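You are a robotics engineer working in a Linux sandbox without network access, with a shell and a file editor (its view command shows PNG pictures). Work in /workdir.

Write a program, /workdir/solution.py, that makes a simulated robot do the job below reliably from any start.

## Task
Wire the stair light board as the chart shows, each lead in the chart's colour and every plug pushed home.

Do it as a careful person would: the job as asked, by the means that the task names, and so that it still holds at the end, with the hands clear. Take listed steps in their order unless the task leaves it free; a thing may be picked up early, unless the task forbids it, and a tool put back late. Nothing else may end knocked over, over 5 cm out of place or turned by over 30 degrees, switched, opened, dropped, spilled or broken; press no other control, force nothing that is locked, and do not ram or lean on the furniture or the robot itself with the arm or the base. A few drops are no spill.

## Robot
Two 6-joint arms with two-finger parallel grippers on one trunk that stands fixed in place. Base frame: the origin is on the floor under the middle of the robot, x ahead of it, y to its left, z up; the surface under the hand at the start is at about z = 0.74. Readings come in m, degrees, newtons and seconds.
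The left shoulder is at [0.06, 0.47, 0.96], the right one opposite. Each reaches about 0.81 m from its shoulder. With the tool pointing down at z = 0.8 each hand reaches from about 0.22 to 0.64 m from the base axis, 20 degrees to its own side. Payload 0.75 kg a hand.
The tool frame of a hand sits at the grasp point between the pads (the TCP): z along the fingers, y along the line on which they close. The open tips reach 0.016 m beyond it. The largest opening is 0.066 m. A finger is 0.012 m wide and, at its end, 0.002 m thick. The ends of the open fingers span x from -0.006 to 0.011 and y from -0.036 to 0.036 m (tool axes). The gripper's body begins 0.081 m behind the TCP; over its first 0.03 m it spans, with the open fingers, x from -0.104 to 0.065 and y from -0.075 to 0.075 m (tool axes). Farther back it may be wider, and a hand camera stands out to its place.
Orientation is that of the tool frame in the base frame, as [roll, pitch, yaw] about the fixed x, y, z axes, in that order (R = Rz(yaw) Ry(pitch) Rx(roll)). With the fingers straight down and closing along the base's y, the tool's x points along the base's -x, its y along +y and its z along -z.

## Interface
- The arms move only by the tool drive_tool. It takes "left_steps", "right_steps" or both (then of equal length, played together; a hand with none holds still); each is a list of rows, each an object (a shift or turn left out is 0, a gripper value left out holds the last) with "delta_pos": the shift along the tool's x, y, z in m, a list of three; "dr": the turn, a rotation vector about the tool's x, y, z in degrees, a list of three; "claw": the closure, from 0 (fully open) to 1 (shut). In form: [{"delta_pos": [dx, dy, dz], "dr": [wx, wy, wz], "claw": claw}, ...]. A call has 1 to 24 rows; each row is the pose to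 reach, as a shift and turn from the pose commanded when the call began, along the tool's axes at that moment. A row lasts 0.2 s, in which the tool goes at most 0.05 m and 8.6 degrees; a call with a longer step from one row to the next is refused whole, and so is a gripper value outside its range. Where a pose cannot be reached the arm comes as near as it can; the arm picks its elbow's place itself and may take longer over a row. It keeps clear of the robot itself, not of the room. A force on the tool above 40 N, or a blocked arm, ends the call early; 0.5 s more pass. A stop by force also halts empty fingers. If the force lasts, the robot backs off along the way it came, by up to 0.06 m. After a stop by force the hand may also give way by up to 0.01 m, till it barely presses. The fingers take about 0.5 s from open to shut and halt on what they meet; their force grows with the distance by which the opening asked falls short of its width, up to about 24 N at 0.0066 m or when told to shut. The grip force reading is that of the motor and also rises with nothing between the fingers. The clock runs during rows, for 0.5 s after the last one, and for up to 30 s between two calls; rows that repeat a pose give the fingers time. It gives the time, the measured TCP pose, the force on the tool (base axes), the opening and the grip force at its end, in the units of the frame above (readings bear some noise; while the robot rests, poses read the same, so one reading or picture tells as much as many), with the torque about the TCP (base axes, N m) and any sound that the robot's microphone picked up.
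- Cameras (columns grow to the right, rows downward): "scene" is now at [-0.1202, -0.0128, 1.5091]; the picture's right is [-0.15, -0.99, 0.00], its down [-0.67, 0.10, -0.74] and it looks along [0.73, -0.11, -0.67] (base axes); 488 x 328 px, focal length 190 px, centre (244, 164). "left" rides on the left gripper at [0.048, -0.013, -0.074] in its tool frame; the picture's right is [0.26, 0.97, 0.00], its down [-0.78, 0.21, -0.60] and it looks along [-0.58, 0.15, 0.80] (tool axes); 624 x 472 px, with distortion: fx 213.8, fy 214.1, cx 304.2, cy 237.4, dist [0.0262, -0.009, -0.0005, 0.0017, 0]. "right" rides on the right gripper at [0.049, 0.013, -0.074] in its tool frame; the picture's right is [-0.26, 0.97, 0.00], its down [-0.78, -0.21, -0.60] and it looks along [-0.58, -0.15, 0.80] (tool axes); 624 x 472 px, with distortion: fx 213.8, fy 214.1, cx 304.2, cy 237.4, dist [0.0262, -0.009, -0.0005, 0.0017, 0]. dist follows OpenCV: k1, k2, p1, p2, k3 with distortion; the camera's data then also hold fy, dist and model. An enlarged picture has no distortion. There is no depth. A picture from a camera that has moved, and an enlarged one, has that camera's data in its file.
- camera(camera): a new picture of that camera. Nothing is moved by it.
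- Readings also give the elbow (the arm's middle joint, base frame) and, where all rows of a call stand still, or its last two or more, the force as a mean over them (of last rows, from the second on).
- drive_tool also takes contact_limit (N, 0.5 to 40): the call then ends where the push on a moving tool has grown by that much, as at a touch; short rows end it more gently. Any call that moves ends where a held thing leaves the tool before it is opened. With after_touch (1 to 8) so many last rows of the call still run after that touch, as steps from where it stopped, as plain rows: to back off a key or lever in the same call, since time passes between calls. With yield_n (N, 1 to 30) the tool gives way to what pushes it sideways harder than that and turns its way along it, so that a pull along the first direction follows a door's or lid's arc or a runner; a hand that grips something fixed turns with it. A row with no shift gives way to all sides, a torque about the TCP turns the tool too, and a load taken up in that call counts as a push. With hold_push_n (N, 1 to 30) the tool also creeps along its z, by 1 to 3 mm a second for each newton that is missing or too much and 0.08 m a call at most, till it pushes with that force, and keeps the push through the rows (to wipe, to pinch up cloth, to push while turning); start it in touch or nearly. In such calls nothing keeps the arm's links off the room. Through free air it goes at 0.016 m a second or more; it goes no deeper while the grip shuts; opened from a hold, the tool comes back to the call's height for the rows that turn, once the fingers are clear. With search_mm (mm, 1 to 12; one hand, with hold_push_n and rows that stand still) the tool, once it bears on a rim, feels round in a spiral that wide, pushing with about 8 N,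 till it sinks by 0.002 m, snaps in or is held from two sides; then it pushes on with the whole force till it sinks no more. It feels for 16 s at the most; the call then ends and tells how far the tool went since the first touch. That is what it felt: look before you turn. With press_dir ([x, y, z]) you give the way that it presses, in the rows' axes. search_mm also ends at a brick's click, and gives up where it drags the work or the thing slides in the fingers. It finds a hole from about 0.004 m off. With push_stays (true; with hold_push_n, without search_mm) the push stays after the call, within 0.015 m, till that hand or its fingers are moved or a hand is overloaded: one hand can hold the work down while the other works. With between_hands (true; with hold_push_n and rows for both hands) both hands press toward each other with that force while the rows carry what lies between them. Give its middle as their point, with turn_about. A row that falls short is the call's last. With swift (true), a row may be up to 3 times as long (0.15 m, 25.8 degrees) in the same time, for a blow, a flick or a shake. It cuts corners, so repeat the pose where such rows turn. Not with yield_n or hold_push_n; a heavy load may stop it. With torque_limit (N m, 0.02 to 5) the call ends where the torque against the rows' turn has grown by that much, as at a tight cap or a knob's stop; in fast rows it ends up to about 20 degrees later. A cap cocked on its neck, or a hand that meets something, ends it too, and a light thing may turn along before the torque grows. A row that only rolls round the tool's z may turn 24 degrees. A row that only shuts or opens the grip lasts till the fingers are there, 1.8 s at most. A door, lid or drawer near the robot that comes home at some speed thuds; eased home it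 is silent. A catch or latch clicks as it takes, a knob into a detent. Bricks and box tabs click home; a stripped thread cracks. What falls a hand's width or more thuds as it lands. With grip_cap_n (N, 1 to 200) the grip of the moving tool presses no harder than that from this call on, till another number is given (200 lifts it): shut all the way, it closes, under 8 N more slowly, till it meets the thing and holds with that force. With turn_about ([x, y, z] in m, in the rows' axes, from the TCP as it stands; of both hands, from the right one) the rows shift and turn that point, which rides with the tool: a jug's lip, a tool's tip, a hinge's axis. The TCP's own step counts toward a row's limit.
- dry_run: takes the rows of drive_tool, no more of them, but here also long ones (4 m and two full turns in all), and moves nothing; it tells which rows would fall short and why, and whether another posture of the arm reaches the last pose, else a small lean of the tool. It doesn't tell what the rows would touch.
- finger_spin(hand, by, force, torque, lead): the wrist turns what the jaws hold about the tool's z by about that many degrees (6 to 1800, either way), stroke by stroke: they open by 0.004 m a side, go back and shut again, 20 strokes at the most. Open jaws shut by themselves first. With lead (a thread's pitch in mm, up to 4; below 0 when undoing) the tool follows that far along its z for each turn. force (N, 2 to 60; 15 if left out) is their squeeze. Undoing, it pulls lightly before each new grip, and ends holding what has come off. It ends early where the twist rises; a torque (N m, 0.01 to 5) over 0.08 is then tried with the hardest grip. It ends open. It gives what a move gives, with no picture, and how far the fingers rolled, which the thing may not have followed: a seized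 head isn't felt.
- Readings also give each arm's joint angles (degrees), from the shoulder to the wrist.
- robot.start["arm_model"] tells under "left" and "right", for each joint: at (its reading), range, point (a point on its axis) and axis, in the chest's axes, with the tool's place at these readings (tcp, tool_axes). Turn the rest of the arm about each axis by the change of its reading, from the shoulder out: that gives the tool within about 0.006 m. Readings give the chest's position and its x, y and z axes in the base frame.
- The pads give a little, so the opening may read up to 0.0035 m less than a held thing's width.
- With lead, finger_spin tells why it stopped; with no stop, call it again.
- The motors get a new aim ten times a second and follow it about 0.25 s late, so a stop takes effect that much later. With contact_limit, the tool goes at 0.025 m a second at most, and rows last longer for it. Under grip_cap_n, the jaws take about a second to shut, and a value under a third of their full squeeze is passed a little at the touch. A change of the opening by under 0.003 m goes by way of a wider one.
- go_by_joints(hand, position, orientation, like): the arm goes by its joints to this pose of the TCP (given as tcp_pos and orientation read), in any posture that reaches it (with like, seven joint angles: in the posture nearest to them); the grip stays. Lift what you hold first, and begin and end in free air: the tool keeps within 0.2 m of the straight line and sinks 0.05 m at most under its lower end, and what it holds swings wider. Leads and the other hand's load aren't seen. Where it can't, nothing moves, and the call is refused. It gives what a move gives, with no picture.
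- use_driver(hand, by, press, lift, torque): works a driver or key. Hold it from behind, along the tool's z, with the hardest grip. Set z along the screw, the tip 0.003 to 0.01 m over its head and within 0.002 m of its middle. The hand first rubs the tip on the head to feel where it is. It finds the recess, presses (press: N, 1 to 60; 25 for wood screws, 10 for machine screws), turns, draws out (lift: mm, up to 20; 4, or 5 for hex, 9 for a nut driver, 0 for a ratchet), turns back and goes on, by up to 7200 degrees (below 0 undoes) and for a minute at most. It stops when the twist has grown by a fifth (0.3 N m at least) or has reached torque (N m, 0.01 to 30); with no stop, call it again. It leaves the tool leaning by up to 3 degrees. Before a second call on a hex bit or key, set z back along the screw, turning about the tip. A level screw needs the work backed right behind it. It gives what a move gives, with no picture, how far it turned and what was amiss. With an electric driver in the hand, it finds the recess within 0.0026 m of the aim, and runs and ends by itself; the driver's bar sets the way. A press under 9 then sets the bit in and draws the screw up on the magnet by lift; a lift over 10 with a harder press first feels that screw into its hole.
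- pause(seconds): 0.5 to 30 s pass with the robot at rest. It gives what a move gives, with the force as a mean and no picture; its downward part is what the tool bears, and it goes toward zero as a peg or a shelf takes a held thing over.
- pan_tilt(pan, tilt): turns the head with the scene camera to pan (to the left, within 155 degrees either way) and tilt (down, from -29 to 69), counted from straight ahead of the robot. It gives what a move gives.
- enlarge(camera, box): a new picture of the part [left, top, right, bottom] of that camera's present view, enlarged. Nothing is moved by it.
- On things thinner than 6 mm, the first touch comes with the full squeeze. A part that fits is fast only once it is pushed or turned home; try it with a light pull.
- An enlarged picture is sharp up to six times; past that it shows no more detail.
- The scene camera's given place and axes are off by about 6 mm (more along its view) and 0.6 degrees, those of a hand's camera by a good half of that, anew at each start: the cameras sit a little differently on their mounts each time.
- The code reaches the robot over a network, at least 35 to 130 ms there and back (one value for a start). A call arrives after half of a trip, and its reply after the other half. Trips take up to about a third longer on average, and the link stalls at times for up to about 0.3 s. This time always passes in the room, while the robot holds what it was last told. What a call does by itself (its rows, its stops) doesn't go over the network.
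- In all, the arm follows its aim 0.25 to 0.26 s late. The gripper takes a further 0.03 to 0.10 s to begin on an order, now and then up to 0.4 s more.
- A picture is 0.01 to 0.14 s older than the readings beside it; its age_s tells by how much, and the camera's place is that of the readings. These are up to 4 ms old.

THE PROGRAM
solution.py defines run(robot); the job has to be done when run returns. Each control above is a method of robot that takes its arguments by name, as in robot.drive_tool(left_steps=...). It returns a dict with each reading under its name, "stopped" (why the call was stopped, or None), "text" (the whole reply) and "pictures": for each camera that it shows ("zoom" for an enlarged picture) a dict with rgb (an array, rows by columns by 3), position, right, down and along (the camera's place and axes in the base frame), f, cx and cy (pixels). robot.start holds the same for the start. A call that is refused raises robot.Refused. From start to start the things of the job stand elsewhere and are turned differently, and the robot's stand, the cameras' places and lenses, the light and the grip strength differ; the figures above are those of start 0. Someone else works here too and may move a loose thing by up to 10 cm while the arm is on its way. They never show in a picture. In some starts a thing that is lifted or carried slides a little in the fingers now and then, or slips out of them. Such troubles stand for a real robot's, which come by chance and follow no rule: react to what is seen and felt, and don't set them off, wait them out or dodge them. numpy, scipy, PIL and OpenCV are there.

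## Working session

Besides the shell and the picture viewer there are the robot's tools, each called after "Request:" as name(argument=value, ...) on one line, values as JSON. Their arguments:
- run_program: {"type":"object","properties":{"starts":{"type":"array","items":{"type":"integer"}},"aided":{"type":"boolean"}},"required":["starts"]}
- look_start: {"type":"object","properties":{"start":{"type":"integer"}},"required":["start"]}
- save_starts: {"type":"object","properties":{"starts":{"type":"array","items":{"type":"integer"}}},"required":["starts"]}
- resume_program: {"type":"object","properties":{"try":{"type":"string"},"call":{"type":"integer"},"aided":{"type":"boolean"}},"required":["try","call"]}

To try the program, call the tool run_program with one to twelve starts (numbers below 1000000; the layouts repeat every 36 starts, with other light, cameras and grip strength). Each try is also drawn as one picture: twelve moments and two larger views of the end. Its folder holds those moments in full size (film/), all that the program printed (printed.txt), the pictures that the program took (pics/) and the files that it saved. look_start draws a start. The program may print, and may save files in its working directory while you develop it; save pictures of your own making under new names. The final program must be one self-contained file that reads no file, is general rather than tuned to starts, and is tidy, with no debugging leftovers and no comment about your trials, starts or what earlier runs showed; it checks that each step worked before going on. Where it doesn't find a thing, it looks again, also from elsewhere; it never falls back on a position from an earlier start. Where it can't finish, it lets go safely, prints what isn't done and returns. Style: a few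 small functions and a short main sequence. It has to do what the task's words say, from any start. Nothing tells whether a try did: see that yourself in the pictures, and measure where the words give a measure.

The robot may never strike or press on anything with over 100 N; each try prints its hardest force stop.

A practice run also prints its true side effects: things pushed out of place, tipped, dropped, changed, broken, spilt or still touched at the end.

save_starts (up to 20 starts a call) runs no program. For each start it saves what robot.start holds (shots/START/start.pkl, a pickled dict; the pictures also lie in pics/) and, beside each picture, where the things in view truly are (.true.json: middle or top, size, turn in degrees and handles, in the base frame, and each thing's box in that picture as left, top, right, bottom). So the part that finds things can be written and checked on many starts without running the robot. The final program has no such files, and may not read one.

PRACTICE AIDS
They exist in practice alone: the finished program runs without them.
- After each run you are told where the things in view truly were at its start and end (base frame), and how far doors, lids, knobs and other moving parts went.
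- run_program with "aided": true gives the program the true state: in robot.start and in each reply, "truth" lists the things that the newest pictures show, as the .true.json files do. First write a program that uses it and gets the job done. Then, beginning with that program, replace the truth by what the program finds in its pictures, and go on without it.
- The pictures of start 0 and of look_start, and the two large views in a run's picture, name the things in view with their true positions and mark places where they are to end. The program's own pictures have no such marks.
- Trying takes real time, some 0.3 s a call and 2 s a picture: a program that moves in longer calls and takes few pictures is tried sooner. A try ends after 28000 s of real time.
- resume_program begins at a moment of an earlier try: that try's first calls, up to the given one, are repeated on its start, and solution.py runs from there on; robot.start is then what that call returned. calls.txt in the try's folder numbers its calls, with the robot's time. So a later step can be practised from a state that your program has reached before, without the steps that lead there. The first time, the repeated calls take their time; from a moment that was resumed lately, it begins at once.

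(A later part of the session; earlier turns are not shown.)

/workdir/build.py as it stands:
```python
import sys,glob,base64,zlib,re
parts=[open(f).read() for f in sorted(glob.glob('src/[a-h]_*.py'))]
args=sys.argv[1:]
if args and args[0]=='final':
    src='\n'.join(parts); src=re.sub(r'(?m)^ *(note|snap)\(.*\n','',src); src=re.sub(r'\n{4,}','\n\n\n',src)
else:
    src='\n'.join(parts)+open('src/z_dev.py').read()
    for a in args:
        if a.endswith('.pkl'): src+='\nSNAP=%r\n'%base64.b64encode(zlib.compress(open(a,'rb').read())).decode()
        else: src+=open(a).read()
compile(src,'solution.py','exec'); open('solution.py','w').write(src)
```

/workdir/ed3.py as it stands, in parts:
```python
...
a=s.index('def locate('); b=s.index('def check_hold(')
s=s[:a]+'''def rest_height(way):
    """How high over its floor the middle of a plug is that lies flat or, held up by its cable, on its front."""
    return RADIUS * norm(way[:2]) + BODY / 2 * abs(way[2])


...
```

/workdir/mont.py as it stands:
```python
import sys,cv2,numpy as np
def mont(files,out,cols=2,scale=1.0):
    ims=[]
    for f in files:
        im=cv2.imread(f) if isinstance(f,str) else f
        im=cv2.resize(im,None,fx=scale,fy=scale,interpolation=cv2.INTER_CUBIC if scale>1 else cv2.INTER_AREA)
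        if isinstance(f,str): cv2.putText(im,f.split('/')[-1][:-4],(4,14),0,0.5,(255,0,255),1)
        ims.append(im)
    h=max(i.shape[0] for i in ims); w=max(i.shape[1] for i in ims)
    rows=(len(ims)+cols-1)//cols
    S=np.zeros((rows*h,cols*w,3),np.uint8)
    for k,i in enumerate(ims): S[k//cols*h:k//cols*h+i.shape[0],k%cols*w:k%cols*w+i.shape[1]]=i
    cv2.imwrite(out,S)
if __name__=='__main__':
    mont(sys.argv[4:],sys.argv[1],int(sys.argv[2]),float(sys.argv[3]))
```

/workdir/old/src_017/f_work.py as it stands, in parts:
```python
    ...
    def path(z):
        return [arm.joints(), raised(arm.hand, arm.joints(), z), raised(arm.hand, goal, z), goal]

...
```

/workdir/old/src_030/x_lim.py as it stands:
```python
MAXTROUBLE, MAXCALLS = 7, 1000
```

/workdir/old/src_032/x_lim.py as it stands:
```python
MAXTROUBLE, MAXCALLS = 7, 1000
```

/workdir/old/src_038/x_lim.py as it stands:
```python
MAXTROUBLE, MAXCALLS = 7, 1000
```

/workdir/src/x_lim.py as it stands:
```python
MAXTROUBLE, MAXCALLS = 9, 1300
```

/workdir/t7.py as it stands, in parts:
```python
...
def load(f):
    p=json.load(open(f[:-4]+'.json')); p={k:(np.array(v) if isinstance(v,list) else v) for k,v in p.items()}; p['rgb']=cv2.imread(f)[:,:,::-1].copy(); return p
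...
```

```bash
cd /workdir && tail -130 runs/039_start304/calls.txt | awk '{printf "%s:%s ", $1, $4}' ; echo; ls runs/039_start304/pics | grep png | tail -45 | tr '\n' ' '
```

```text
557:drive_tool 558:drive_tool 559:drive_tool 560:drive_tool 561:drive_tool 562:drive_tool 563:drive_tool 564:drive_tool 565:enlarge 566:drive_tool 567:go_by_joints 568:enlarge 569:enlarge 570:enlarge 571:enlarge 572:enlarge 573:enlarge 574:enlarge 575:enlarge 576:enlarge 577:drive_tool 578:drive_tool 579:drive_tool 580:drive_tool 581:drive_tool 582:drive_tool 583:drive_tool 584:drive_tool 585:go_by_joints 586:enlarge 587:enlarge 588:enlarge 589:enlarge 590:enlarge 591:enlarge 592:enlarge 593:enlarge 594:enlarge 595:drive_tool 596:drive_tool 597:drive_tool 598:drive_tool 599:drive_tool 600:drive_tool 601:drive_tool 602:drive_tool 603:drive_tool 604:drive_tool 605:go_by_joints 606:enlarge 607:enlarge 608:enlarge 609:enlarge 610:enlarge 611:enlarge 612:enlarge 613:enlarge 614:enlarge 615:drive_tool 616:drive_tool 617:drive_tool 618:drive_tool 619:drive_tool 620:drive_tool 621:drive_tool 622:drive_tool 623:go_by_joints 624:enlarge 625:enlarge 626:enlarge 627:enlarge 628:enlarge 629:enlarge 630:enlarge 631:enlarge 632:enlarge 633:drive_tool 634:drive_tool 635:drive_tool 636:drive_tool 637:drive_tool 638:drive_tool 639:drive_tool 640:drive_tool 641:drive_tool 642:go_by_joints 643:enlarge 644:enlarge 645:enlarge 646:enlarge 647:enlarge 648:enlarge 649:enlarge 650:enlarge 651:enlarge 652:drive_tool 653:drive_tool 654:drive_tool 655:drive_tool 656:drive_tool 657:drive_tool 658:drive_tool 659:drive_tool 660:drive_tool 661:go_by_joints 662:enlarge 663:enlarge 664:enlarge 665:enlarge 666:enlarge 667:enlarge 668:enlarge 669:enlarge 670:enlarge 671:drive_tool 672:drive_tool 673:drive_tool 674:drive_tool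 675:drive_tool 676:drive_tool 677:drive_tool 678:drive_tool 679:drive_tool 680:go_by_joints 681:enlarge 682:enlarge 683:enlarge 684:enlarge 685:enlarge 686:enlarge 
639_zoom.png 640_zoom.png 641_zoom.png 653_zoom.png 654_zoom.png 655_zoom.png 656_zoom.png 657_zoom.png 658_zoom.png 659_zoom.png 661_zoom.png 662_zoom.png 672_zoom.png 673_zoom.png 674_zoom.png 675_zoom.png 676_zoom.png 677_zoom.png 678_zoom.png 679_zoom.png 680_zoom.png 691_zoom.png 692_zoom.png 693_zoom.png 694_zoom.png 696_zoom.png 697_zoom.png 698_zoom.png 699_zoom.png 700_zoom.png 711_zoom.png 712_zoom.png 713_zoom.png 714_zoom.png 715_zoom.png 716_zoom.png 717_zoom.png 718_zoom.png 719_zoom.png 730_zoom.png 731_zoom.png 732_zoom.png 733_zoom.png 734_zoom.png 735_zoom.png 
```

```bash
cd /workdir && cat > t70.py <<'E'
import sys,glob,cv2,numpy as np
d=sys.argv[1]; ns=[int(x) for x in sys.argv[2].split(',')]; cols=int(sys.argv[3]) if len(sys.argv)>3 else 3
ims=[]
for n in ns:
    f=glob.glob(f'runs/{d}/pics/{n:03d}_*.png')[0]; im=cv2.imread(f); im=cv2.resize(im,(520,380)); cv2.putText(im,str(n),(5,18),0,0.6,(0,255,255),2); ims.append(im)
while len(ims)%cols: ims.append(ims[0]*0)
cv2.imwrite('v/a.png',np.vstack([np.hstack(ims[i:i+cols]) for i in range(0,len(ims),cols)]))
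E
ls runs/039_start304/pics | grep png | tail -80 | head -36| tr '\n' ' '; python3 t70.py 039_start304 619,620,621,639,640,641,733,734,735
```

```text
535_zoom.png 536_zoom.png 539_zoom.png 548_zoom.png 549_zoom.png 560_zoom.png 561_zoom.png 570_zoom.png 573_zoom.png 574_zoom.png 575_zoom.png 576_zoom.png 577_zoom.png 578_zoom.png 581_zoom.png 591_zoom.png 592_zoom.png 601_zoom.png 602_zoom.png 611_zoom.png 614_zoom.png 615_zoom.png 616_zoom.png 617_zoom.png 618_zoom.png 619_zoom.png 620_zoom.png 621_zoom.png 622_zoom.png 633_zoom.png 634_zoom.png 635_zoom.png 636_zoom.png 637_zoom.png 638_zoom.png 639_zoom.png 
```

View /workdir/v/a.png

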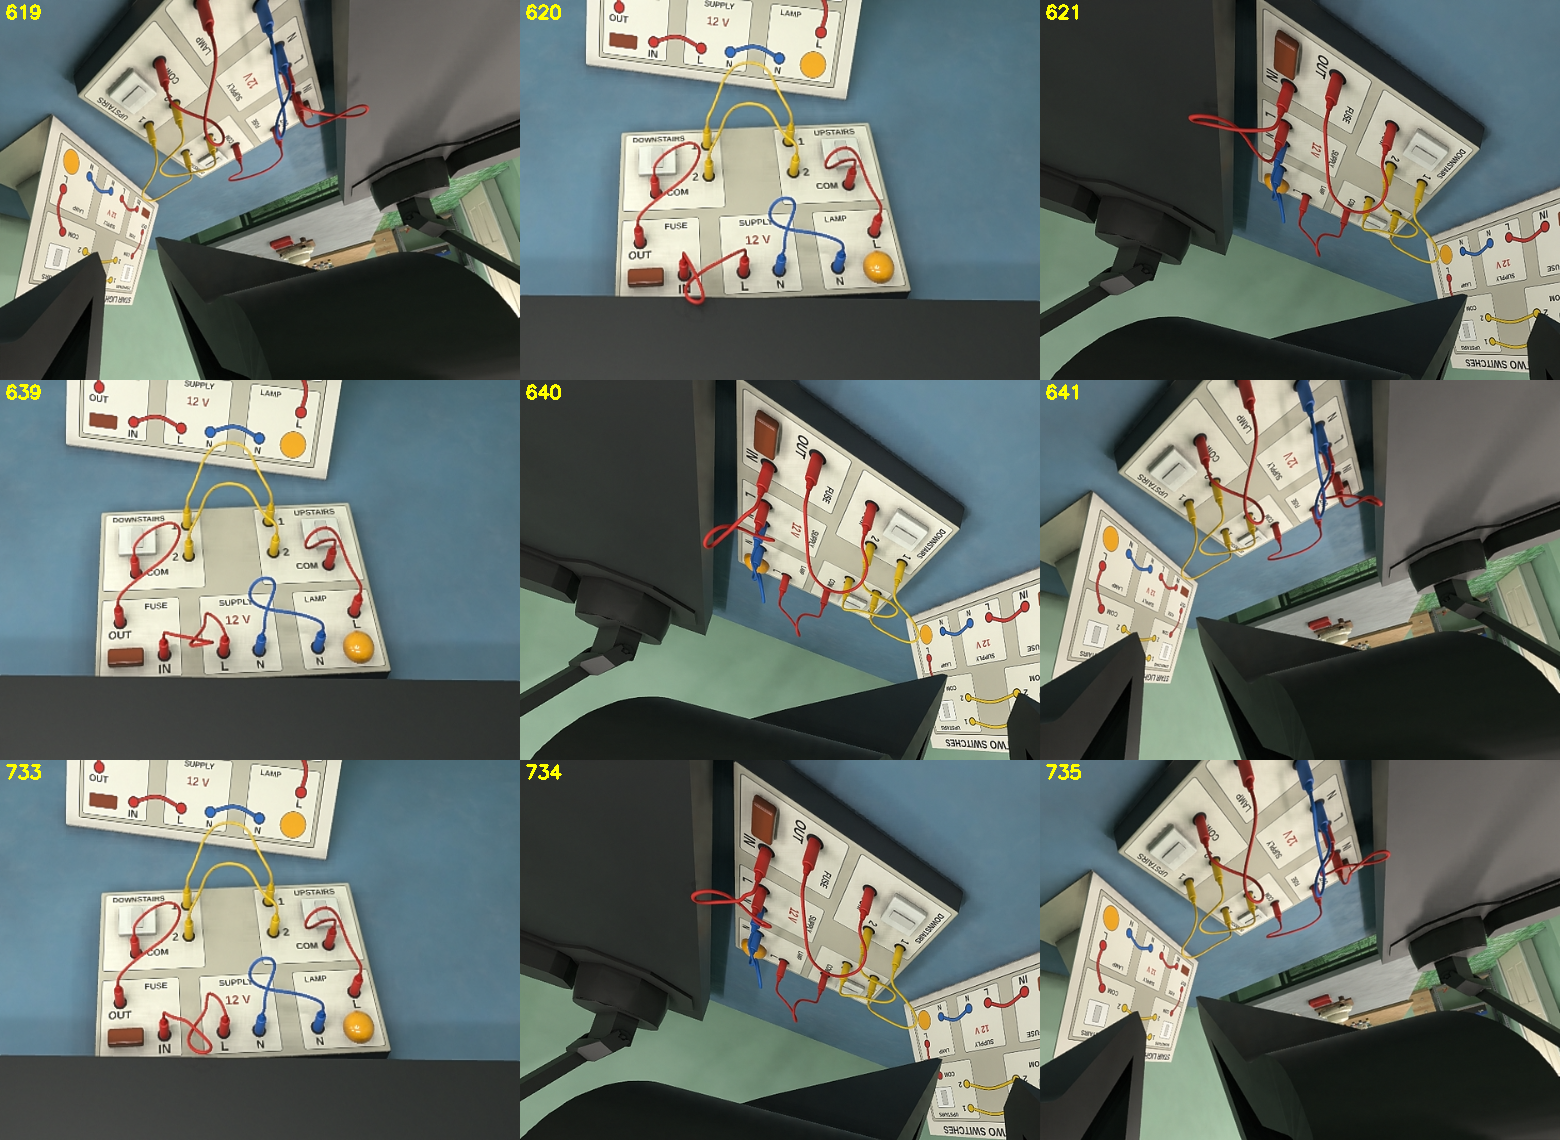

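```bash
cd /workdir && awk '{printf "%s:%s ", $1, substr($4,1,2)}' runs/039_start302/calls.txt | cut -c1-4200; echo; ls runs/039_start302/pics | grep png | sed 's/_zoom.png//' | tr '\n' ' '
```

```text
1:go 2:go 3:pa 4:ca 5:en 6:go 7:en 8:go 9:en 10:go 11:en 12:go 13:en 14:go 15:en 16:go 17:en 18:go 19:en 20:go 21:en 22:go 23:en 24:go 25:en 26:go 27:en 28:go 29:en 30:go 31:en 32:go 33:en 34:go 35:en 36:go 37:en 38:go 39:en 40:go 41:en 42:en 43:go 44:go 45:en 46:en 47:en 48:en 49:en 50:en 51:en 52:dr 53:dr 54:en 55:dr 56:dr 57:dr 58:dr 59:dr 60:dr 61:dr 62:pa 63:dr 64:dr 65:en 66:en 67:dr 68:dr 69:dr 70:dr 71:dr 72:dr 73:dr 74:dr 75:dr 76:en 77:en 78:dr 79:dr 80:dr 81:dr 82:dr 83:dr 84:dr 85:en 86:dr 87:go 88:en 89:en 90:en 91:en 92:en 93:en 94:dr 95:dr 96:en 97:dr 98:dr 99:dr 100:dr 101:dr 102:dr 103:dr 104:dr 105:dr 106:en 107:en 108:dr 109:dr 110:dr 111:dr 112:dr 113:dr 114:dr 115:dr 116:dr 117:dr 118:en 119:en 120:dr 121:dr 122:dr 123:dr 124:dr 125:dr 126:dr 127:dr 128:en 129:dr 130:go 131:en 132:en 133:en 134:en 135:en 136:en 137:dr 138:dr 139:en 140:dr 141:dr 142:dr 143:dr 144:dr 145:dr 146:dr 147:dr 148:dr 149:pa 150:dr 151:dr 152:en 153:en 154:dr 155:dr 156:dr 157:dr 158:dr 159:dr 160:dr 161:dr 162:dr 163:en 164:en 165:dr 166:dr 167:dr 168:dr 169:dr 170:dr 171:dr 172:dr 173:en 174:dr 175:go 176:en 177:en 178:en 179:en 180:en 181:en 182:dr 183:dr 184:en 185:dr 186:dr 187:dr 188:dr 189:dr 190:dr 191:dr 192:go 193:en 194:en 195:en 196:en 197:en 198:en 199:dr 200:dr 201:en 202:dr 203:dr 204:dr 205:dr 206:dr 207:dr 208:dr 209:dr 210:go 211:en 212:en 213:en 214:en 215:en 216:en 217:dr 218:dr 219:en 220:dr 221:dr 222:dr 223:dr 224:dr 225:dr 226:dr 227:go 228:en 229:en 230:en 231:en 232:en 233:en 234:dr 235:dr 236:en 237:dr 238:dr 239:dr 240:dr 241:dr 242:dr 243:dr 244:go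 245:en 246:en 247:en 248:en 249:en 250:en 251:dr 252:dr 253:dr 254:en 255:dr 256:dr 257:dr 258:dr 259:dr 260:dr 261:dr 262:dr 263:dr 264:dr 265:dr 266:dr 267:dr 268:dr 269:dr 270:dr 271:dr 272:dr 273:dr 274:go 275:dr 276:pa 277:dr 278:dr 279:en 280:en 281:dr 282:dr 283:dr 284:dr 285:dr 286:dr 287:dr 288:dr 289:dr 290:dr 291:en 292:en 293:dr 294:dr 295:dr 296:dr 297:dr 298:dr 299:dr 300:en 301:dr 302:go 303:en 304:en 305:en 306:en 307:en 308:en 309:dr 310:dr 311:en 312:dr 313:dr 314:dr 315:dr 316:dr 317:dr 318:dr 319:en 320:en 321:dr 322:dr 323:dr 324:dr 325:dr 326:dr 327:dr 328:dr 329:dr 330:dr 331:en 332:en 333:dr 334:dr 335:dr 336:dr 337:dr 338:dr 339:dr 340:dr 341:en 342:dr 343:go 344:en 345:en 346:en 347:en 348:en 349:en 350:dr 351:dr 352:en 353:dr 354:dr 355:dr 356:dr 357:dr 358:dr 359:dr 360:dr 361:pa 362:dr 363:dr 364:en 365:en 366:dr 367:dr 368:dr 369:dr 370:dr 371:dr 372:dr 373:dr 374:dr 375:dr 376:en 377:en 378:dr 379:dr 380:dr 381:dr 382:dr 383:dr 384:dr 385:en 386:dr 387:go 388:en 389:en 390:en 391:en 392:en 393:en 394:dr 395:dr 396:dr 397:en 398:dr 399:dr 400:dr 401:dr 402:dr 403:dr 404:dr 405:dr 406:dr 407:dr 408:dr 409:en 410:en 411:dr 412:dr 413:dr 414:dr 415:dr 416:dr 417:dr 418:dr 419:dr 420:dr 421:dr 422:en 423:en 424:dr 425:dr 426:dr 427:dr 428:dr 429:dr 430:dr 431:en 432:dr 433:go 434:en 435:en 436:en 437:en 438:en 439:en 440:dr 441:dr 442:en 443:dr 444:en 445:dr 446:dr 447:dr 448:dr 449:dr 450:dr 451:pa 452:dr 453:dr 454:en 455:en 456:dr 457:dr 458:dr 459:dr 460:dr 461:dr 462:dr 463:dr 464:dr 465:dr 466:dr 467:dr 468:en 469:en 470:dr 471:dr 472:dr 473:dr 474:dr 475:dr 476:dr 477:dr 478:en 479:dr 480:go 481:en 482:en 483:en 484:en 485:en 486:en 487:dr 488:dr 489:en 490:dr 491:dr 492:en 493:dr 494:dr 495:en 496:dr 497:dr 498:dr 499:dr 500:dr 501:dr 502:en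 503:en 504:dr 505:dr 506:dr 507:dr 508:dr 509:dr 510:dr 511:dr 512:dr 513:dr 514:dr 515:dr 516:en 517:en 518:dr 519:dr 520:dr 521:dr 522:dr 523:dr 524:dr 525:dr 526:dr 527:en 528:dr 529:go 530:en 531:en 532:en 533:en 534:en 535:en 536:dr 537:dr 538:en 539:dr 540:dr 541:dr 542:dr 543:dr 544:pa 545:dr 546:dr 547:en 548:en 549:dr 550:dr 551:dr 552:dr 553:dr 554:dr 555:dr 556:dr 557:en 558:en 559:dr 560:dr 561:dr 562:dr 563:dr 564:dr 565:dr 566:dr 567:en 568:dr 569:go 570:en 571:en 572:en 573:en 574:en 575:en 576:dr 577:dr 578:en 579:dr 580:en 581:dr 582:dr 583:dr 584:dr 585:dr 586:dr 587:en 588:en 589:dr 590:dr 591:dr 592:dr 593:dr 594:dr 595:dr 596:en 597:en 598:dr 599:dr 600:dr 601:dr 602:dr 603:dr 604:dr 605:dr 606:en 607:dr 608:go 609:en 610:en 611:en 612:en 613:en 614:en 615:dr 616

000_left.png 000_right.png 000_scene.png 005_scene.png 006 008 011 013 016 018 020 023 025 027 030 032 034 037 039 041 044 046 049 050 054 055 056 057 058 059 060 065 079 080 091 092 101 105 106 107 108 109 110 114 125 126 139 140 150 153 154 155 156 157 158 162 177 178 189 190 200 203 204 205 206 207 208 212 222 223 224 225 226 227 230 241 242 243 244 245 246 249 259 260 261 262 263 264 267 277 278 279 280 281 282 287 314 315 326 327 336 339 340 341 342 343 344 347 356 357 368 369 379 382 383 384 385 386 387 391 404 405 416 417 425 429 430 431 432 433 434 438 450 451 464 465 473 476 477 478 479 480 481 485 487 497 498 512 513 522 525 526 527 528 529 530 533 537 540 547 548 562 563 573 576 577 578 579 580 581 585 594 595 604 605 615 618 619 620 621 622 623 626 628 635 636 645 646 655 658 659 660 661 662 663 666 668 680 681 692 693 701 705 706 707 708 709 710 713 715 724 725 736 737 746 749 750 751 752 753 754 755 756 757 758 759 760 
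```

View /workdir/runs/039_start302/film.png

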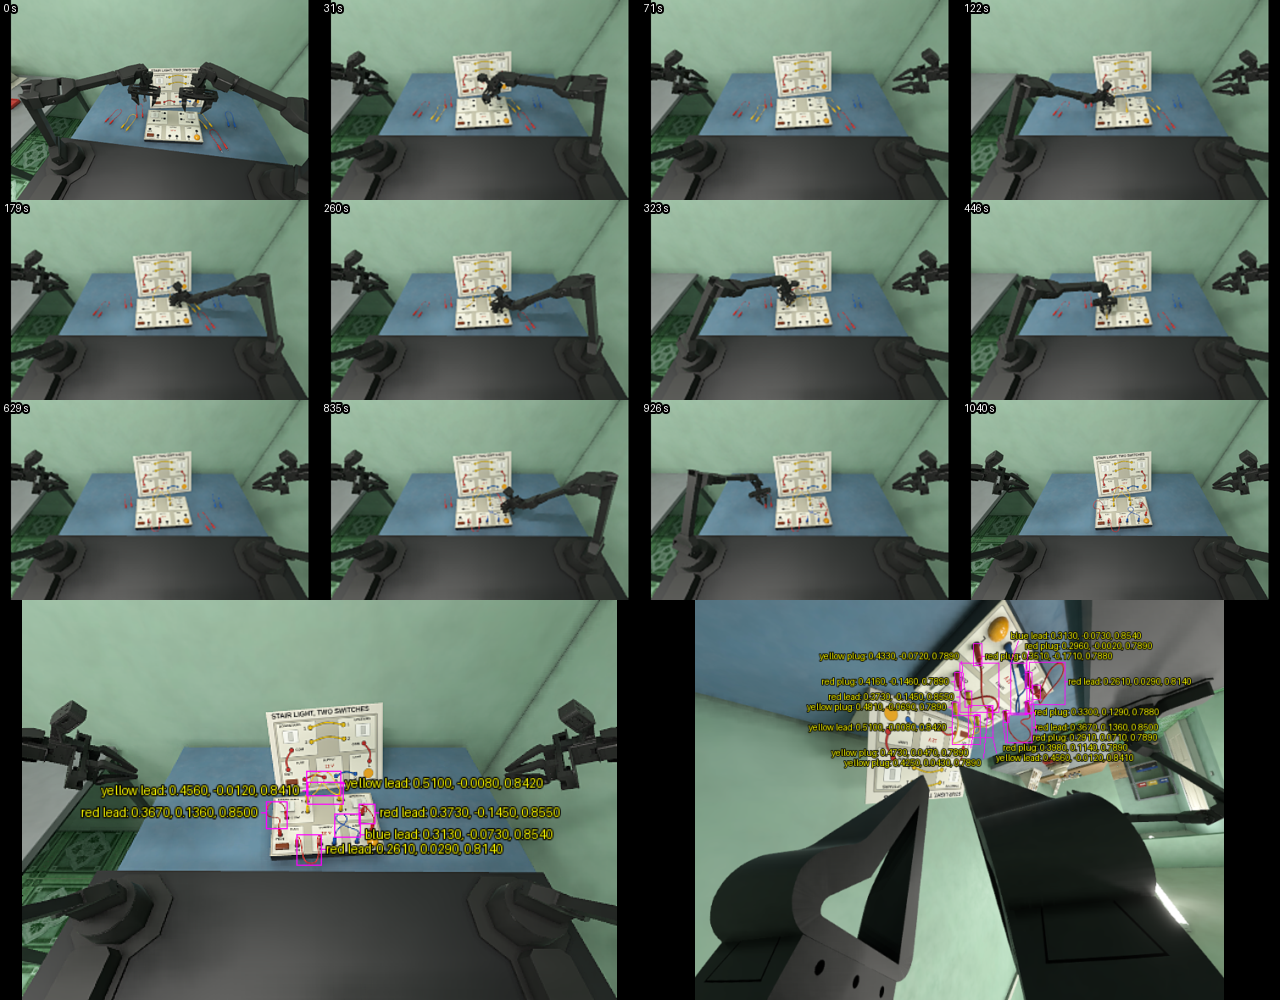

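```bash
cd /workdir && python3 t70.py 039_start302 203,212,222,230,241,249,259,267,277; sed -n 176,250p runs/039_start302/calls.txt | awk '{printf "%s:%s:%s ", $1, $2, substr($4,1,2)}'
```

```text
176:270.3:en 177:270.4:en 178:270.5:en 179:272.1:en 180:272.3:en 181:272.4:en 182:273.9:dr 183:279.0:dr 184:279.1:en 185:280.2:dr 186:281.0:dr 187:282.2:dr 188:283.1:dr 189:283.9:dr 190:285.0:dr 191:286.9:dr 192:289.8:go 193:289.9:en 194:290.0:en 195:290.1:en 196:291.8:en 197:291.9:en 198:292.0:en 199:293.4:dr 200:298.6:dr 201:298.7:en 202:300.0:dr 203:300.8:dr 204:301.8:dr 205:303.1:dr 206:303.9:dr 207:304.7:dr 208:305.5:dr 209:307.5:dr 210:309.9:go 211:310.0:en 212:310.1:en 213:310.3:en 214:311.6:en 215:311.7:en 216:311.9:en 217:313.4:dr 218:318.3:dr 219:318.4:en 220:319.8:dr 221:320.6:dr 222:321.6:dr 223:322.6:dr 224:323.5:dr 225:324.5:dr 226:326.4:dr 227:328.8:go 228:328.9:en 229:329.0:en 230:329.1:en 231:330.8:en 232:330.9:en 233:331.0:en 234:332.4:dr 235:337.6:dr 236:337.7:en 237:338.8:dr 238:339.9:dr 239:341.3:dr 240:342.1:dr 241:342.9:dr 242:343.8:dr 243:345.6:dr 244:348.4:go 245:348.5:en 246:348.6:en 247:348.7:en 248:350.6:en 249:350.7:en 250:350.9:en 
```

View /workdir/v/a.png

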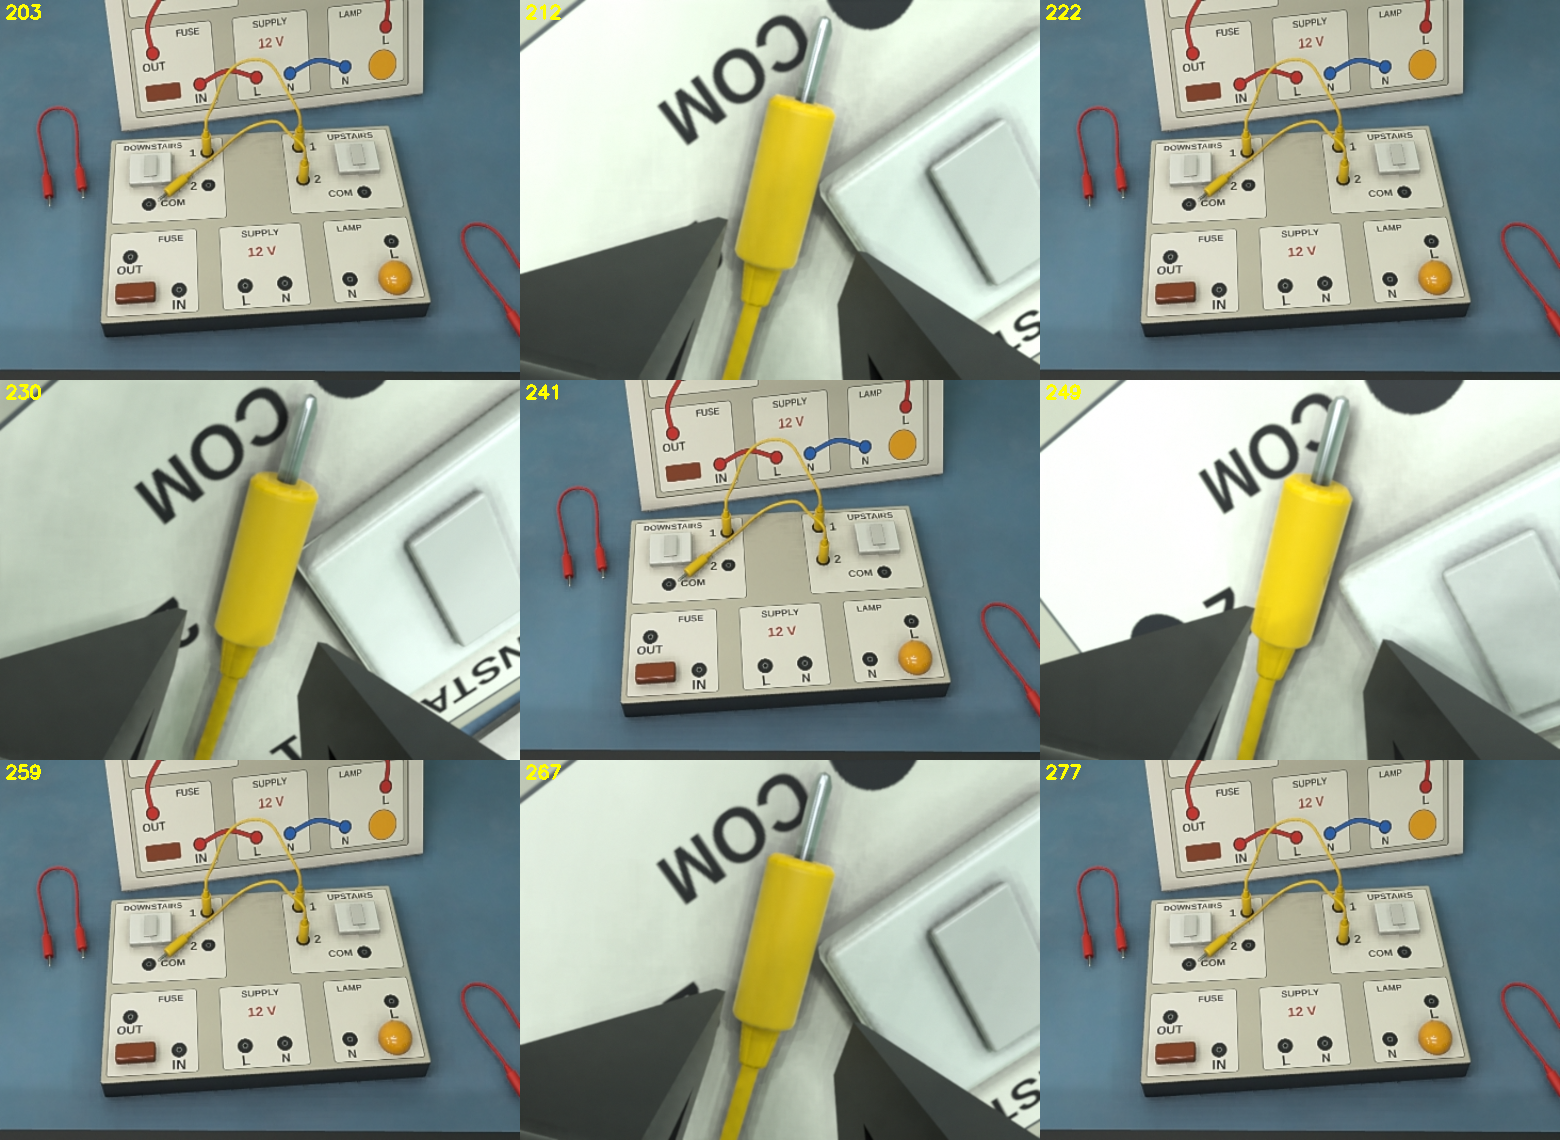

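```bash
cd /workdir && python3 build.py src/x_lim.py && cat dev.py | head -40; cat runs/039_start302/pics/212_zoom.json; awk '{printf "%s:%s ", $1, substr($4,1,2)}' runs/039_start301/calls.txt | cut -c1-2200; echo; ls runs/039_start301/pics | grep png | sed 's/_zoom.png//' | tr '\n' ' ' | cut -c1-700
```

```text
import json,pickle,glob,sys,os,time
for _f in sorted(glob.glob('/workdir/src/[a-h]_*.py')): exec(compile(open(_f).read(),_f,'exec'))
from mont import mont
np.set_printoptions(precision=4,suppress=True,linewidth=200)
def loadpic(f):
    p=json.load(open(f[:-4]+'.json')); p={k:(np.array(v) if isinstance(v,list) else v) for k,v in p.items()}; p['rgb']=cv2.imread(f)[:,:,::-1].copy(); return p
def loadview(f):
    p=loadpic(f); return View(p,camera_pose(p))
def draw(view,plugs,k=2,im=None):
    if im is None: im=cv2.resize(view.rgb[:,:,::-1],None,fx=k,fy=k,interpolation=cv2.INTER_CUBIC)
    for plug in plugs:
        o,n=silhouette(view,plug); px=view.project(plug.middle+o)
        for u in np.r_[px,view.project(plug.tip[None]),view.project((plug.middle-plug.way*(BODY/2+0.01))[None])]:
            if np.abs(u).max()<5000: cv2.circle(im,tuple(np.round((u+0.5)*k-0.5).astype(int)),1,(0,255,0),-1)
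    return im
def loadviews(d):
    out=[]
    for n,j,pose,f,c in pickle.load(open(d+'/views.pkl','rb')):
        v=View.__new__(View); v.rgb=cv2.imdecode(j,1); v.pose=pose; v.f=f; v.centre=c; v.n=n; out.append(v)
    return out
def sheet(ims,name,cols=3,w=624):
    ims=[cv2.resize(i,(w,int(w*i.shape[0]/i.shape[1])),interpolation=cv2.INTER_AREA) for i in ims]
    h=max(i.shape[0] for i in ims); S=np.zeros((h*((len(ims)+cols-1)//cols),w*cols,3),np.uint8)
    for k,i in enumerate(ims): S[h*(k//cols):h*(k//cols)+i.shape[0],w*(k%cols):w*(k%cols)+w]=i
    cv2.imwrite(name,S)
def label(im,t):
    im=np.ascontiguousarray(im); cv2.putText(im,str(t),(5,int(im.shape[1]/25)),0,im.shape[1]/800,(255,0,255),max(1,im.shape[1]//400)); return im
def jac(hand,q):
    P=forward(hand,q); J=np.zeros((6,6))
    for j in range(6):
        Q=forward(hand,q+1e-5*np.eye(6)[j]); J[:3,j]=(Q[:3,3]-P[:3,3])/1e-5; J[3:,j]=turn_of(Q[:3,:3]@P[:3,:3].T)/1e-5
    return J
def rpose(r,h): return frame(r[h+'_tcp_pos'],Rotation.from_euler('xyz',r[h+'_orientation'],degrees=True).as_matrix())

def toolpose(d,n,hand,snapf):
    st=pickle.load(open(snapf,'rb'))['arms'][hand]; L=pickle.load(open(d+'/log.pkl','rb'))
    r=[l[2] for l in L[:n] if hand+'_tcp_pos' in l[2]][-1]; q=np.radians(np.delete(r[hand+'_joint angles'],2))
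    return forward(hand,q+st['offsets'])@inv(forward(hand,q))@rpose(r,hand)
def loadrun(tag):
    d=sorted(glob.glob('/workdir/runs/'+tag+'*'))[0]
{"position": [0.388, 0.0831, 0.9046], "right": [0.4819, 0.8656, 0.1359], "down": [0.7518, -0.4881, 0.4433], "along": [0.45, -0.1114, -0.886], "f": 816.6, "cx": 313.2, "cy": 445.2, "age_s": 0.024}1:go 2:go 3:pa 4:ca 5:en 6:go 7:en 8:go 9:en 10:go 11:en 12:go 13:en 14:go 15:en 16:go 17:en 18:go 19:en 20:go 21:en 22:go 23:en 24:go 25:en 26:go 27:en 28:go 29:en 30:go 31:en 32:go 33:en 34:go 35:en 36:go 37:en 38:go 39:en 40:go 41:en 42:en 43:go 44:go 45:en 46:en 47:en 48:en 49:en 50:en 51:en 52:dr 53:dr 54:en 55:dr 56:dr 57:dr 58:dr 59:dr 60:dr 61:dr 62:dr 63:dr 64:dr 65:pa 66:dr 67:dr 68:en 69:en 70:dr 71:dr 72:dr 73:dr 74:dr 75:dr 76:dr 77:dr 78:dr 79:dr 80:dr 81:dr 82:dr 83:en 84:en 85:dr 86:dr 87:dr 88:dr 89:dr 90:dr 91:dr 92:dr 93:en 94:dr 95:go 96:en 97:en 98:en 99:en 100:en 101:en 102:dr 103:dr 104:en 105:dr 106:dr 107:dr 108:dr 109:dr 110:dr 111:dr 112:dr 113:dr 114:dr 115:en 116:en 117:dr 118:dr 119:dr 120:dr 121:dr 122:dr 123:dr 124:dr 125:dr 126:dr 127:dr 128:dr 129:en 130:en 131:dr 132:dr 133:dr 134:dr 135:dr 136:dr 137:dr 138:dr 139:en 140:dr 141:go 142:en 143:en 144:en 145:en 146:en 147:en 148:dr 149:dr 150:en 151:dr 152:dr 153:dr 154:dr 155:dr 156:dr 157:dr 158:dr 159:pa 160:dr 161:dr 162:en 163:en 164:dr 165:dr 166:dr 167:dr 168:dr 169:dr 170:dr 171:dr 172:dr 173:dr 174:dr 175:en 176:en 177:dr 178:dr 179:dr 180:dr 181:dr 182:dr 183:dr 184:en 185:dr 186:go 187:en 188:en 189:en 190:en 191:en 192:en 193:dr 194:dr 195:en 196:dr 197:dr 198:dr 199:dr 200:dr 201:dr 202:dr 203:go 204:en 205:en 206:en 207:en 208:en 209:en 210:dr 211:dr 212:en 213:dr 214:dr 215:dr 216:dr 217:dr 218:dr 219:dr 220:dr 221:dr 222:go 223:en 224:en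 225:en 226:en 227:en 228:en 229:dr 230:dr 231:en 232:dr 233:dr 234:dr 235:dr 236:dr 237:dr 238:dr 239:dr 240:en 241:en 242:dr 243:dr 244:dr 245:dr 246:dr 247:dr 248:dr 249:dr 250:dr 251:dr 252:dr 253:en 254:en 255:dr 256:dr 257:dr 258:dr 259:dr 260:dr 261:dr 262:en 263:dr 264:go 265:en 266:en 267:en 268:en 269:en 270:en 271:dr 272:dr 273:en 274:dr 275:dr 276:dr 277:dr 278:dr 279:dr 280:dr 281:pa 282:dr 283:dr 284:en 285:en 286:dr 287:dr 288:dr 289:dr 290:dr 291:dr 292:dr 293:dr 294:dr 295:dr 296:dr 297:dr 298:dr 299:en 300:en 301:dr 302:dr 303:dr 304:dr 305:dr 306:dr 307:dr 308:en 309:dr 310:go 311:en 312:en 313:en 314:en 315:en 316:en 317:dr 318:dr 319:en 320:dr 321:dr 322:dr 323:dr 324:dr 325:dr 326:dr 327:dr 328:dr 329:dr 330:d

000_left.png 000_right.png 000_scene.png 005_scene.png 006 008 010 013 015 017 020 022 024 027 029 031 034 036 038 041 043 045 048 049 053 054 055 056 057 058 059 064 082 083 099 100 110 114 115 116 117 118 119 123 135 136 150 151 161 165 166 167 168 169 170 174 188 189 201 202 211 214 215 216 217 219 220 223 233 234 235 236 237 238 241 253 254 255 256 257 258 262 271 272 285 286 295 298 299 300 301 302 303 307 319 320 334 335 344 347 348 349 350 351 352 356 376 377 384 385 394 398 399 400 401 402 403 406 414 415 427 428 436 439 440 441 442 443 444 448 462 463 473 474 482 485 486 487 488 489 490 494 504 505 517 518 528 531 532 533 534 535 536 539 548 549 559 560 569 572 573 574 575 576 577 5
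```

```bash
cd /workdir && python3 t70.py 039_start301 214,223,233,241,253,262; sed -n 40,80p dev.py
```

```text
    d=sorted(glob.glob('/workdir/runs/'+tag+'*'))[0]
    L=pickle.load(open(d+'/log.pkl','rb')); S=pickle.load(open(d+'/snaps.pkl','rb')); V={v.n:v for v in loadviews(d)}
    return d,L,S,V
def rich(x):
    if isinstance(x, tuple): return tuple(map(rich, x[1])) if x[0] == 'tuple' else globals()[x[0]](*map(rich, x[1]))
    if isinstance(x, list): return [rich(y) for y in x]
    if isinstance(x, dict): return {k: rich(v) for k, v in x.items()}
    return x
def state(S,n=None):
    k=max([k for k in S if n is None or k<=n] or [min(S)]); st=rich(pickle.loads(S[k])); sc=Scene.__new__(Scene); sc.__dict__.update(st['scene']); return st,sc
def tool_of(st,L,v):
    h=L[v.n-1][1]['camera']; a=st['arms'][h]; return h,v.pose@inv(a['camera']@a['mount'])
```

View /workdir/v/a.png

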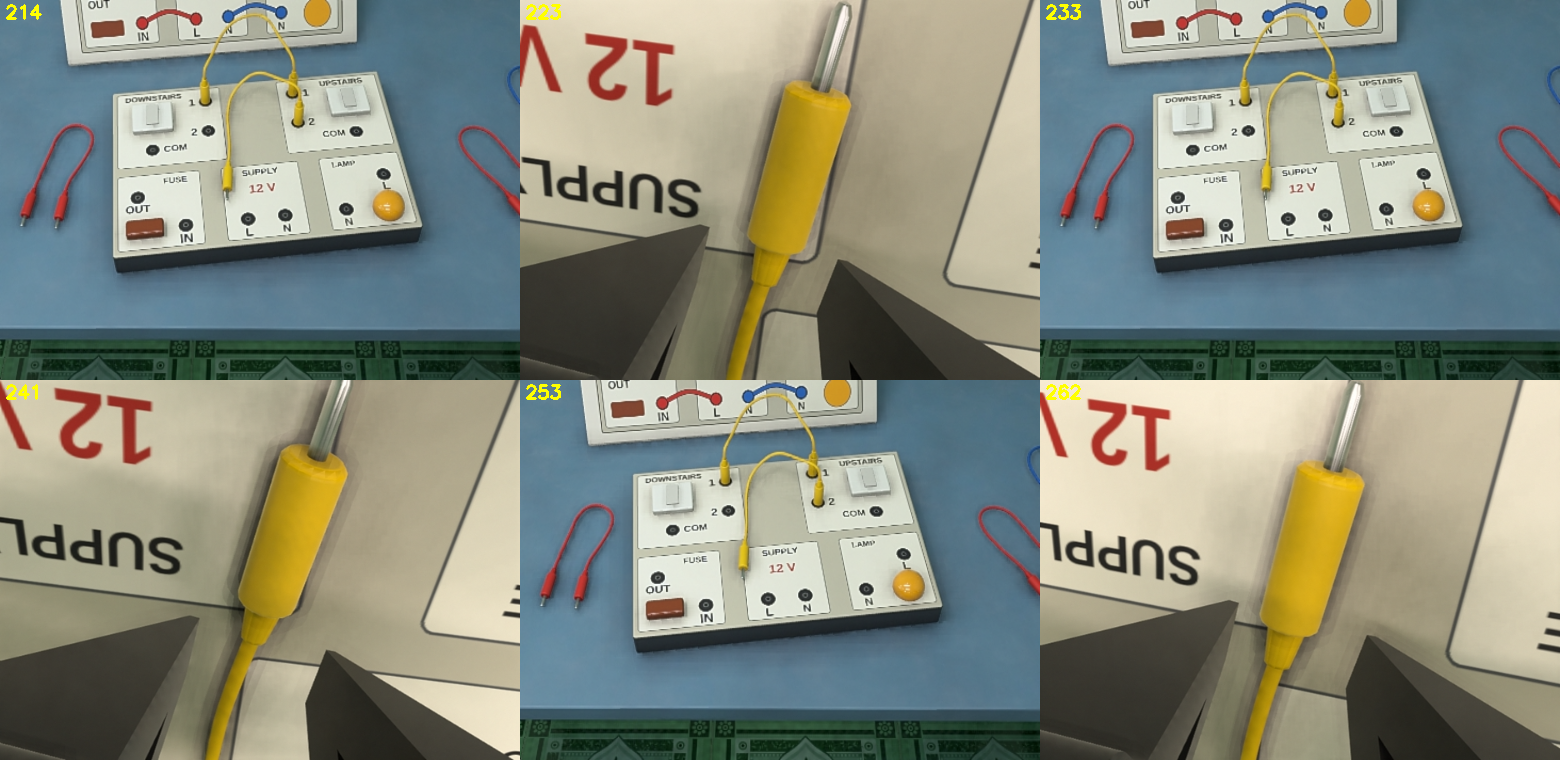

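```bash
cd /workdir && cat > t71.py <<'E'
from dev import *
import re
rows=[]
for d in sorted(glob.glob('runs/03[5-8]_*')):
    if not os.path.exists(d+'/log.pkl'): continue
    L=pickle.load(open(d+'/log.pkl','rb')); N=open(d+'/notes.txt').read().split('\n')
    for i,l in enumerate(N):
        m=re.match(r'\[(\d+)\] at grasp \[(.*)\]',l)
        if m:
            n=int(m[1]); miss=np.array(m[2].split(),float); name,k,r,c=L[n-1]; h='left' if 'left_steps' in k else 'right'
            cnt=0
            while L[n-1-cnt][0]=='drive_tool': cnt+=1
            rows.append((d[5:],n,h,cnt,*miss,r[h+'_force'][2],N[i+1][:60]))
A=np.array([r[3:8] for r in rows]); print(len(A)); print(np.percentile(A,[0,1,5,50,95,99,100],axis=0))
for r in sorted(rows,key=lambda r:-abs(r[7]))[:14]: print(r)
print()
for r in sorted(rows,key=lambda r:r[6])[:10]: print(r)
E
python3 t71.py
```

```text
227
[[ 2.    -2.5   -2.6   -4.5   -6.9  ]
 [ 2.    -1.974 -1.674 -1.874 -5.848]
 [ 2.    -1.3   -1.1   -0.9   -4.67 ]
 [ 3.     0.2   -0.1    0.1    3.2  ]
 [ 6.     1.2    1.2    1.1   11.69 ]
 [ 7.74   1.574  2.174  1.848 21.63 ]
 [ 8.     2.5    2.5    3.4   27.6  ]]
('038_start74', 434, 'left', 6, np.float64(0.6), np.float64(1.2), np.float64(-1.9), 27.6, '[435] gripped 0.0101 [12.2 -0.  11.5] th 101 piv [ 9.3 -2.8]')
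('036_start88', 220, 'right', 7, np.float64(0.1), np.float64(-2.6), np.float64(-4.5), 27.4, '[220] TROUBLE the fingers did not get round the plug')
('038_start73', 145, 'left', 5, np.float64(0.7), np.float64(0.4), np.float64(-1.5), 22.8, '[146] gripped 0.0107 [ 7.3 -0.  11.7] th 90 piv [ 4.8 -1.2]')
('038_start163', 147, 'right', 5, np.float64(-0.2), np.float64(-1.7), np.float64(-1.1), 18.3, '[148] gripped 0.0108 [ 6.7 -0.  14.4] th 70 piv [ 5.3 -2.3]')
('036_start92', 59, 'left', 5, np.float64(-0.4), np.float64(1.6), np.float64(0.0), 15.7, '[60] gripped 0.0104 [ 6.7  0.  14.7] th 71 piv [ 5.3 -2.5]')
('038_start164', 59, 'left', 5, np.float64(-0.0), np.float64(1.5), np.float64(-0.4), 15.6, '[60] gripped 0.0103 [ 6.2  0.  14.8] th 70 piv [ 4.9 -2.8]')
('038_start164', 491, 'left', 5, np.float64(-1.7), np.float64(-1.0), np.float64(-0.6), 14.4, '[492] gripped 0.0105 [ 9.  -0.  11.1] th 90 piv [ 6.5 -0.5]')
('038_start74', 411, 'right', 3, np.float64(0.5), np.float64(-1.0), np.float64(0.1), 13.7, '[412] gripped 0.0106 [ 7.1 -0.  10.4] th 90 piv [4.6 0.1]')
('038_start164', 443, 'left', 2, np.float64(-1.0), np.float64(0.2), np.float64(-0.3), 13.6, '[444] gripped 0.0107 [ 7.2  0.  15.2] th 70 piv [ 6.  -2.8]')
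('038_start160', 268, 'left', 3, np.float64(0.3), np.float64(1.2), np.float64(-0.6), 13.1, '[269] gripped 0.0108 [ 6.2 -0.  13.6] th 70 piv [ 4.5 -1.7]')
('038_start86', 659, 'left', 5, np.float64(-0.1), np.float64(-0.2), np.float64(-1.3), 12.9, '[660] gripped 0.0106 [ 7.6  0.  12.9] th 80 piv [ 5.5 -1.5]')
('036_start127', 143, 'right', 5, np.float64(-0.4), np.float64(-0.7), np.float64(-0.9), 11.9, '[144] gripped 0.0106 [ 7.1 -0.  14.2] th 70 piv [ 5.6 -1.9]')
('038_start73', 442, 'left', 2, np.float64(0.2), np.float64(-0.8), np.float64(-0.8), 11.2, '[443] gripped 0.0108 [ 7.2 -0.  12. ] th 80 piv [ 4.9 -0.7]')
('038_start86', 234, 'left', 6, np.float64(1.3), np.float64(0.0), np.float64(-0.5), 11.2, '[235] gripped 0.0108 [ 5.6  0.  14.2] th 70 piv [ 4.2 -2.4]')

('036_start88', 220, 'right', 7, np.float64(0.1), np.float64(-2.6), np.float64(-4.5), 27.4, '[220] TROUBLE the fingers did not get round the plug')
('038_start164', 236, 'right', 6, np.float64(2.2), np.float64(0.4), np.float64(-2.4), -4.8, '[237] gripped 0.0107 [ 2.8  0.  14.2] th 40 piv [ 3.1 -2.1]')
('038_start74', 434, 'left', 6, np.float64(0.6), np.float64(1.2), np.float64(-1.9), 27.6, '[435] gripped 0.0101 [12.2 -0.  11.5] th 101 piv [ 9.3 -2.8]')
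('038_start163', 199, 'right', 7, np.float64(-1.6), np.float64(-0.7), np.float64(-1.8), 10.1, '[200] gripped 0.0107 [ 9.4  0.  12.4] th 100 piv [ 6.5 -3.1]')
('038_start80', 146, 'right', 5, np.float64(-2.0), np.float64(2.0), np.float64(-1.7), 2.1, '[147] gripped 0.0108 [ 8.9 -0.  15. ] th 80 piv [ 7.  -3.4]')
('038_start73', 145, 'left', 5, np.float64(0.7), np.float64(0.4), np.float64(-1.5), 22.8, '[146] gripped 0.0107 [ 7.3 -0.  11.7] th 90 piv [ 4.8 -1.2]')
('038_start86', 659, 'left', 5, np.float64(-0.1), np.float64(-0.2), np.float64(-1.3), 12.9, '[660] gripped 0.0106 [ 7.6  0.  12.9] th 80 piv [ 5.5 -1.5]')
('038_start163', 256, 'right', 3, np.float64(0.3), np.float64(-0.7), np.float64(-1.2), 3.1, '[257] gripped 0.0106 [ 5.4 -0.  14.9] th 30 piv [5.2 0.3]')
('038_start163', 147, 'right', 5, np.float64(-0.2), np.float64(-1.7), np.float64(-1.1), 18.3, '[148] gripped 0.0108 [ 6.7 -0.  14.4] th 70 piv [ 5.3 -2.3]')
('038_start86', 191, 'left', 3, np.float64(-0.1), np.float64(-0.9), np.float64(-1.0), 7.0, '[192] gripped 0.0106 [ 7.7 -0.  13.7] th 80 piv [ 5.7 -2.3]')
```

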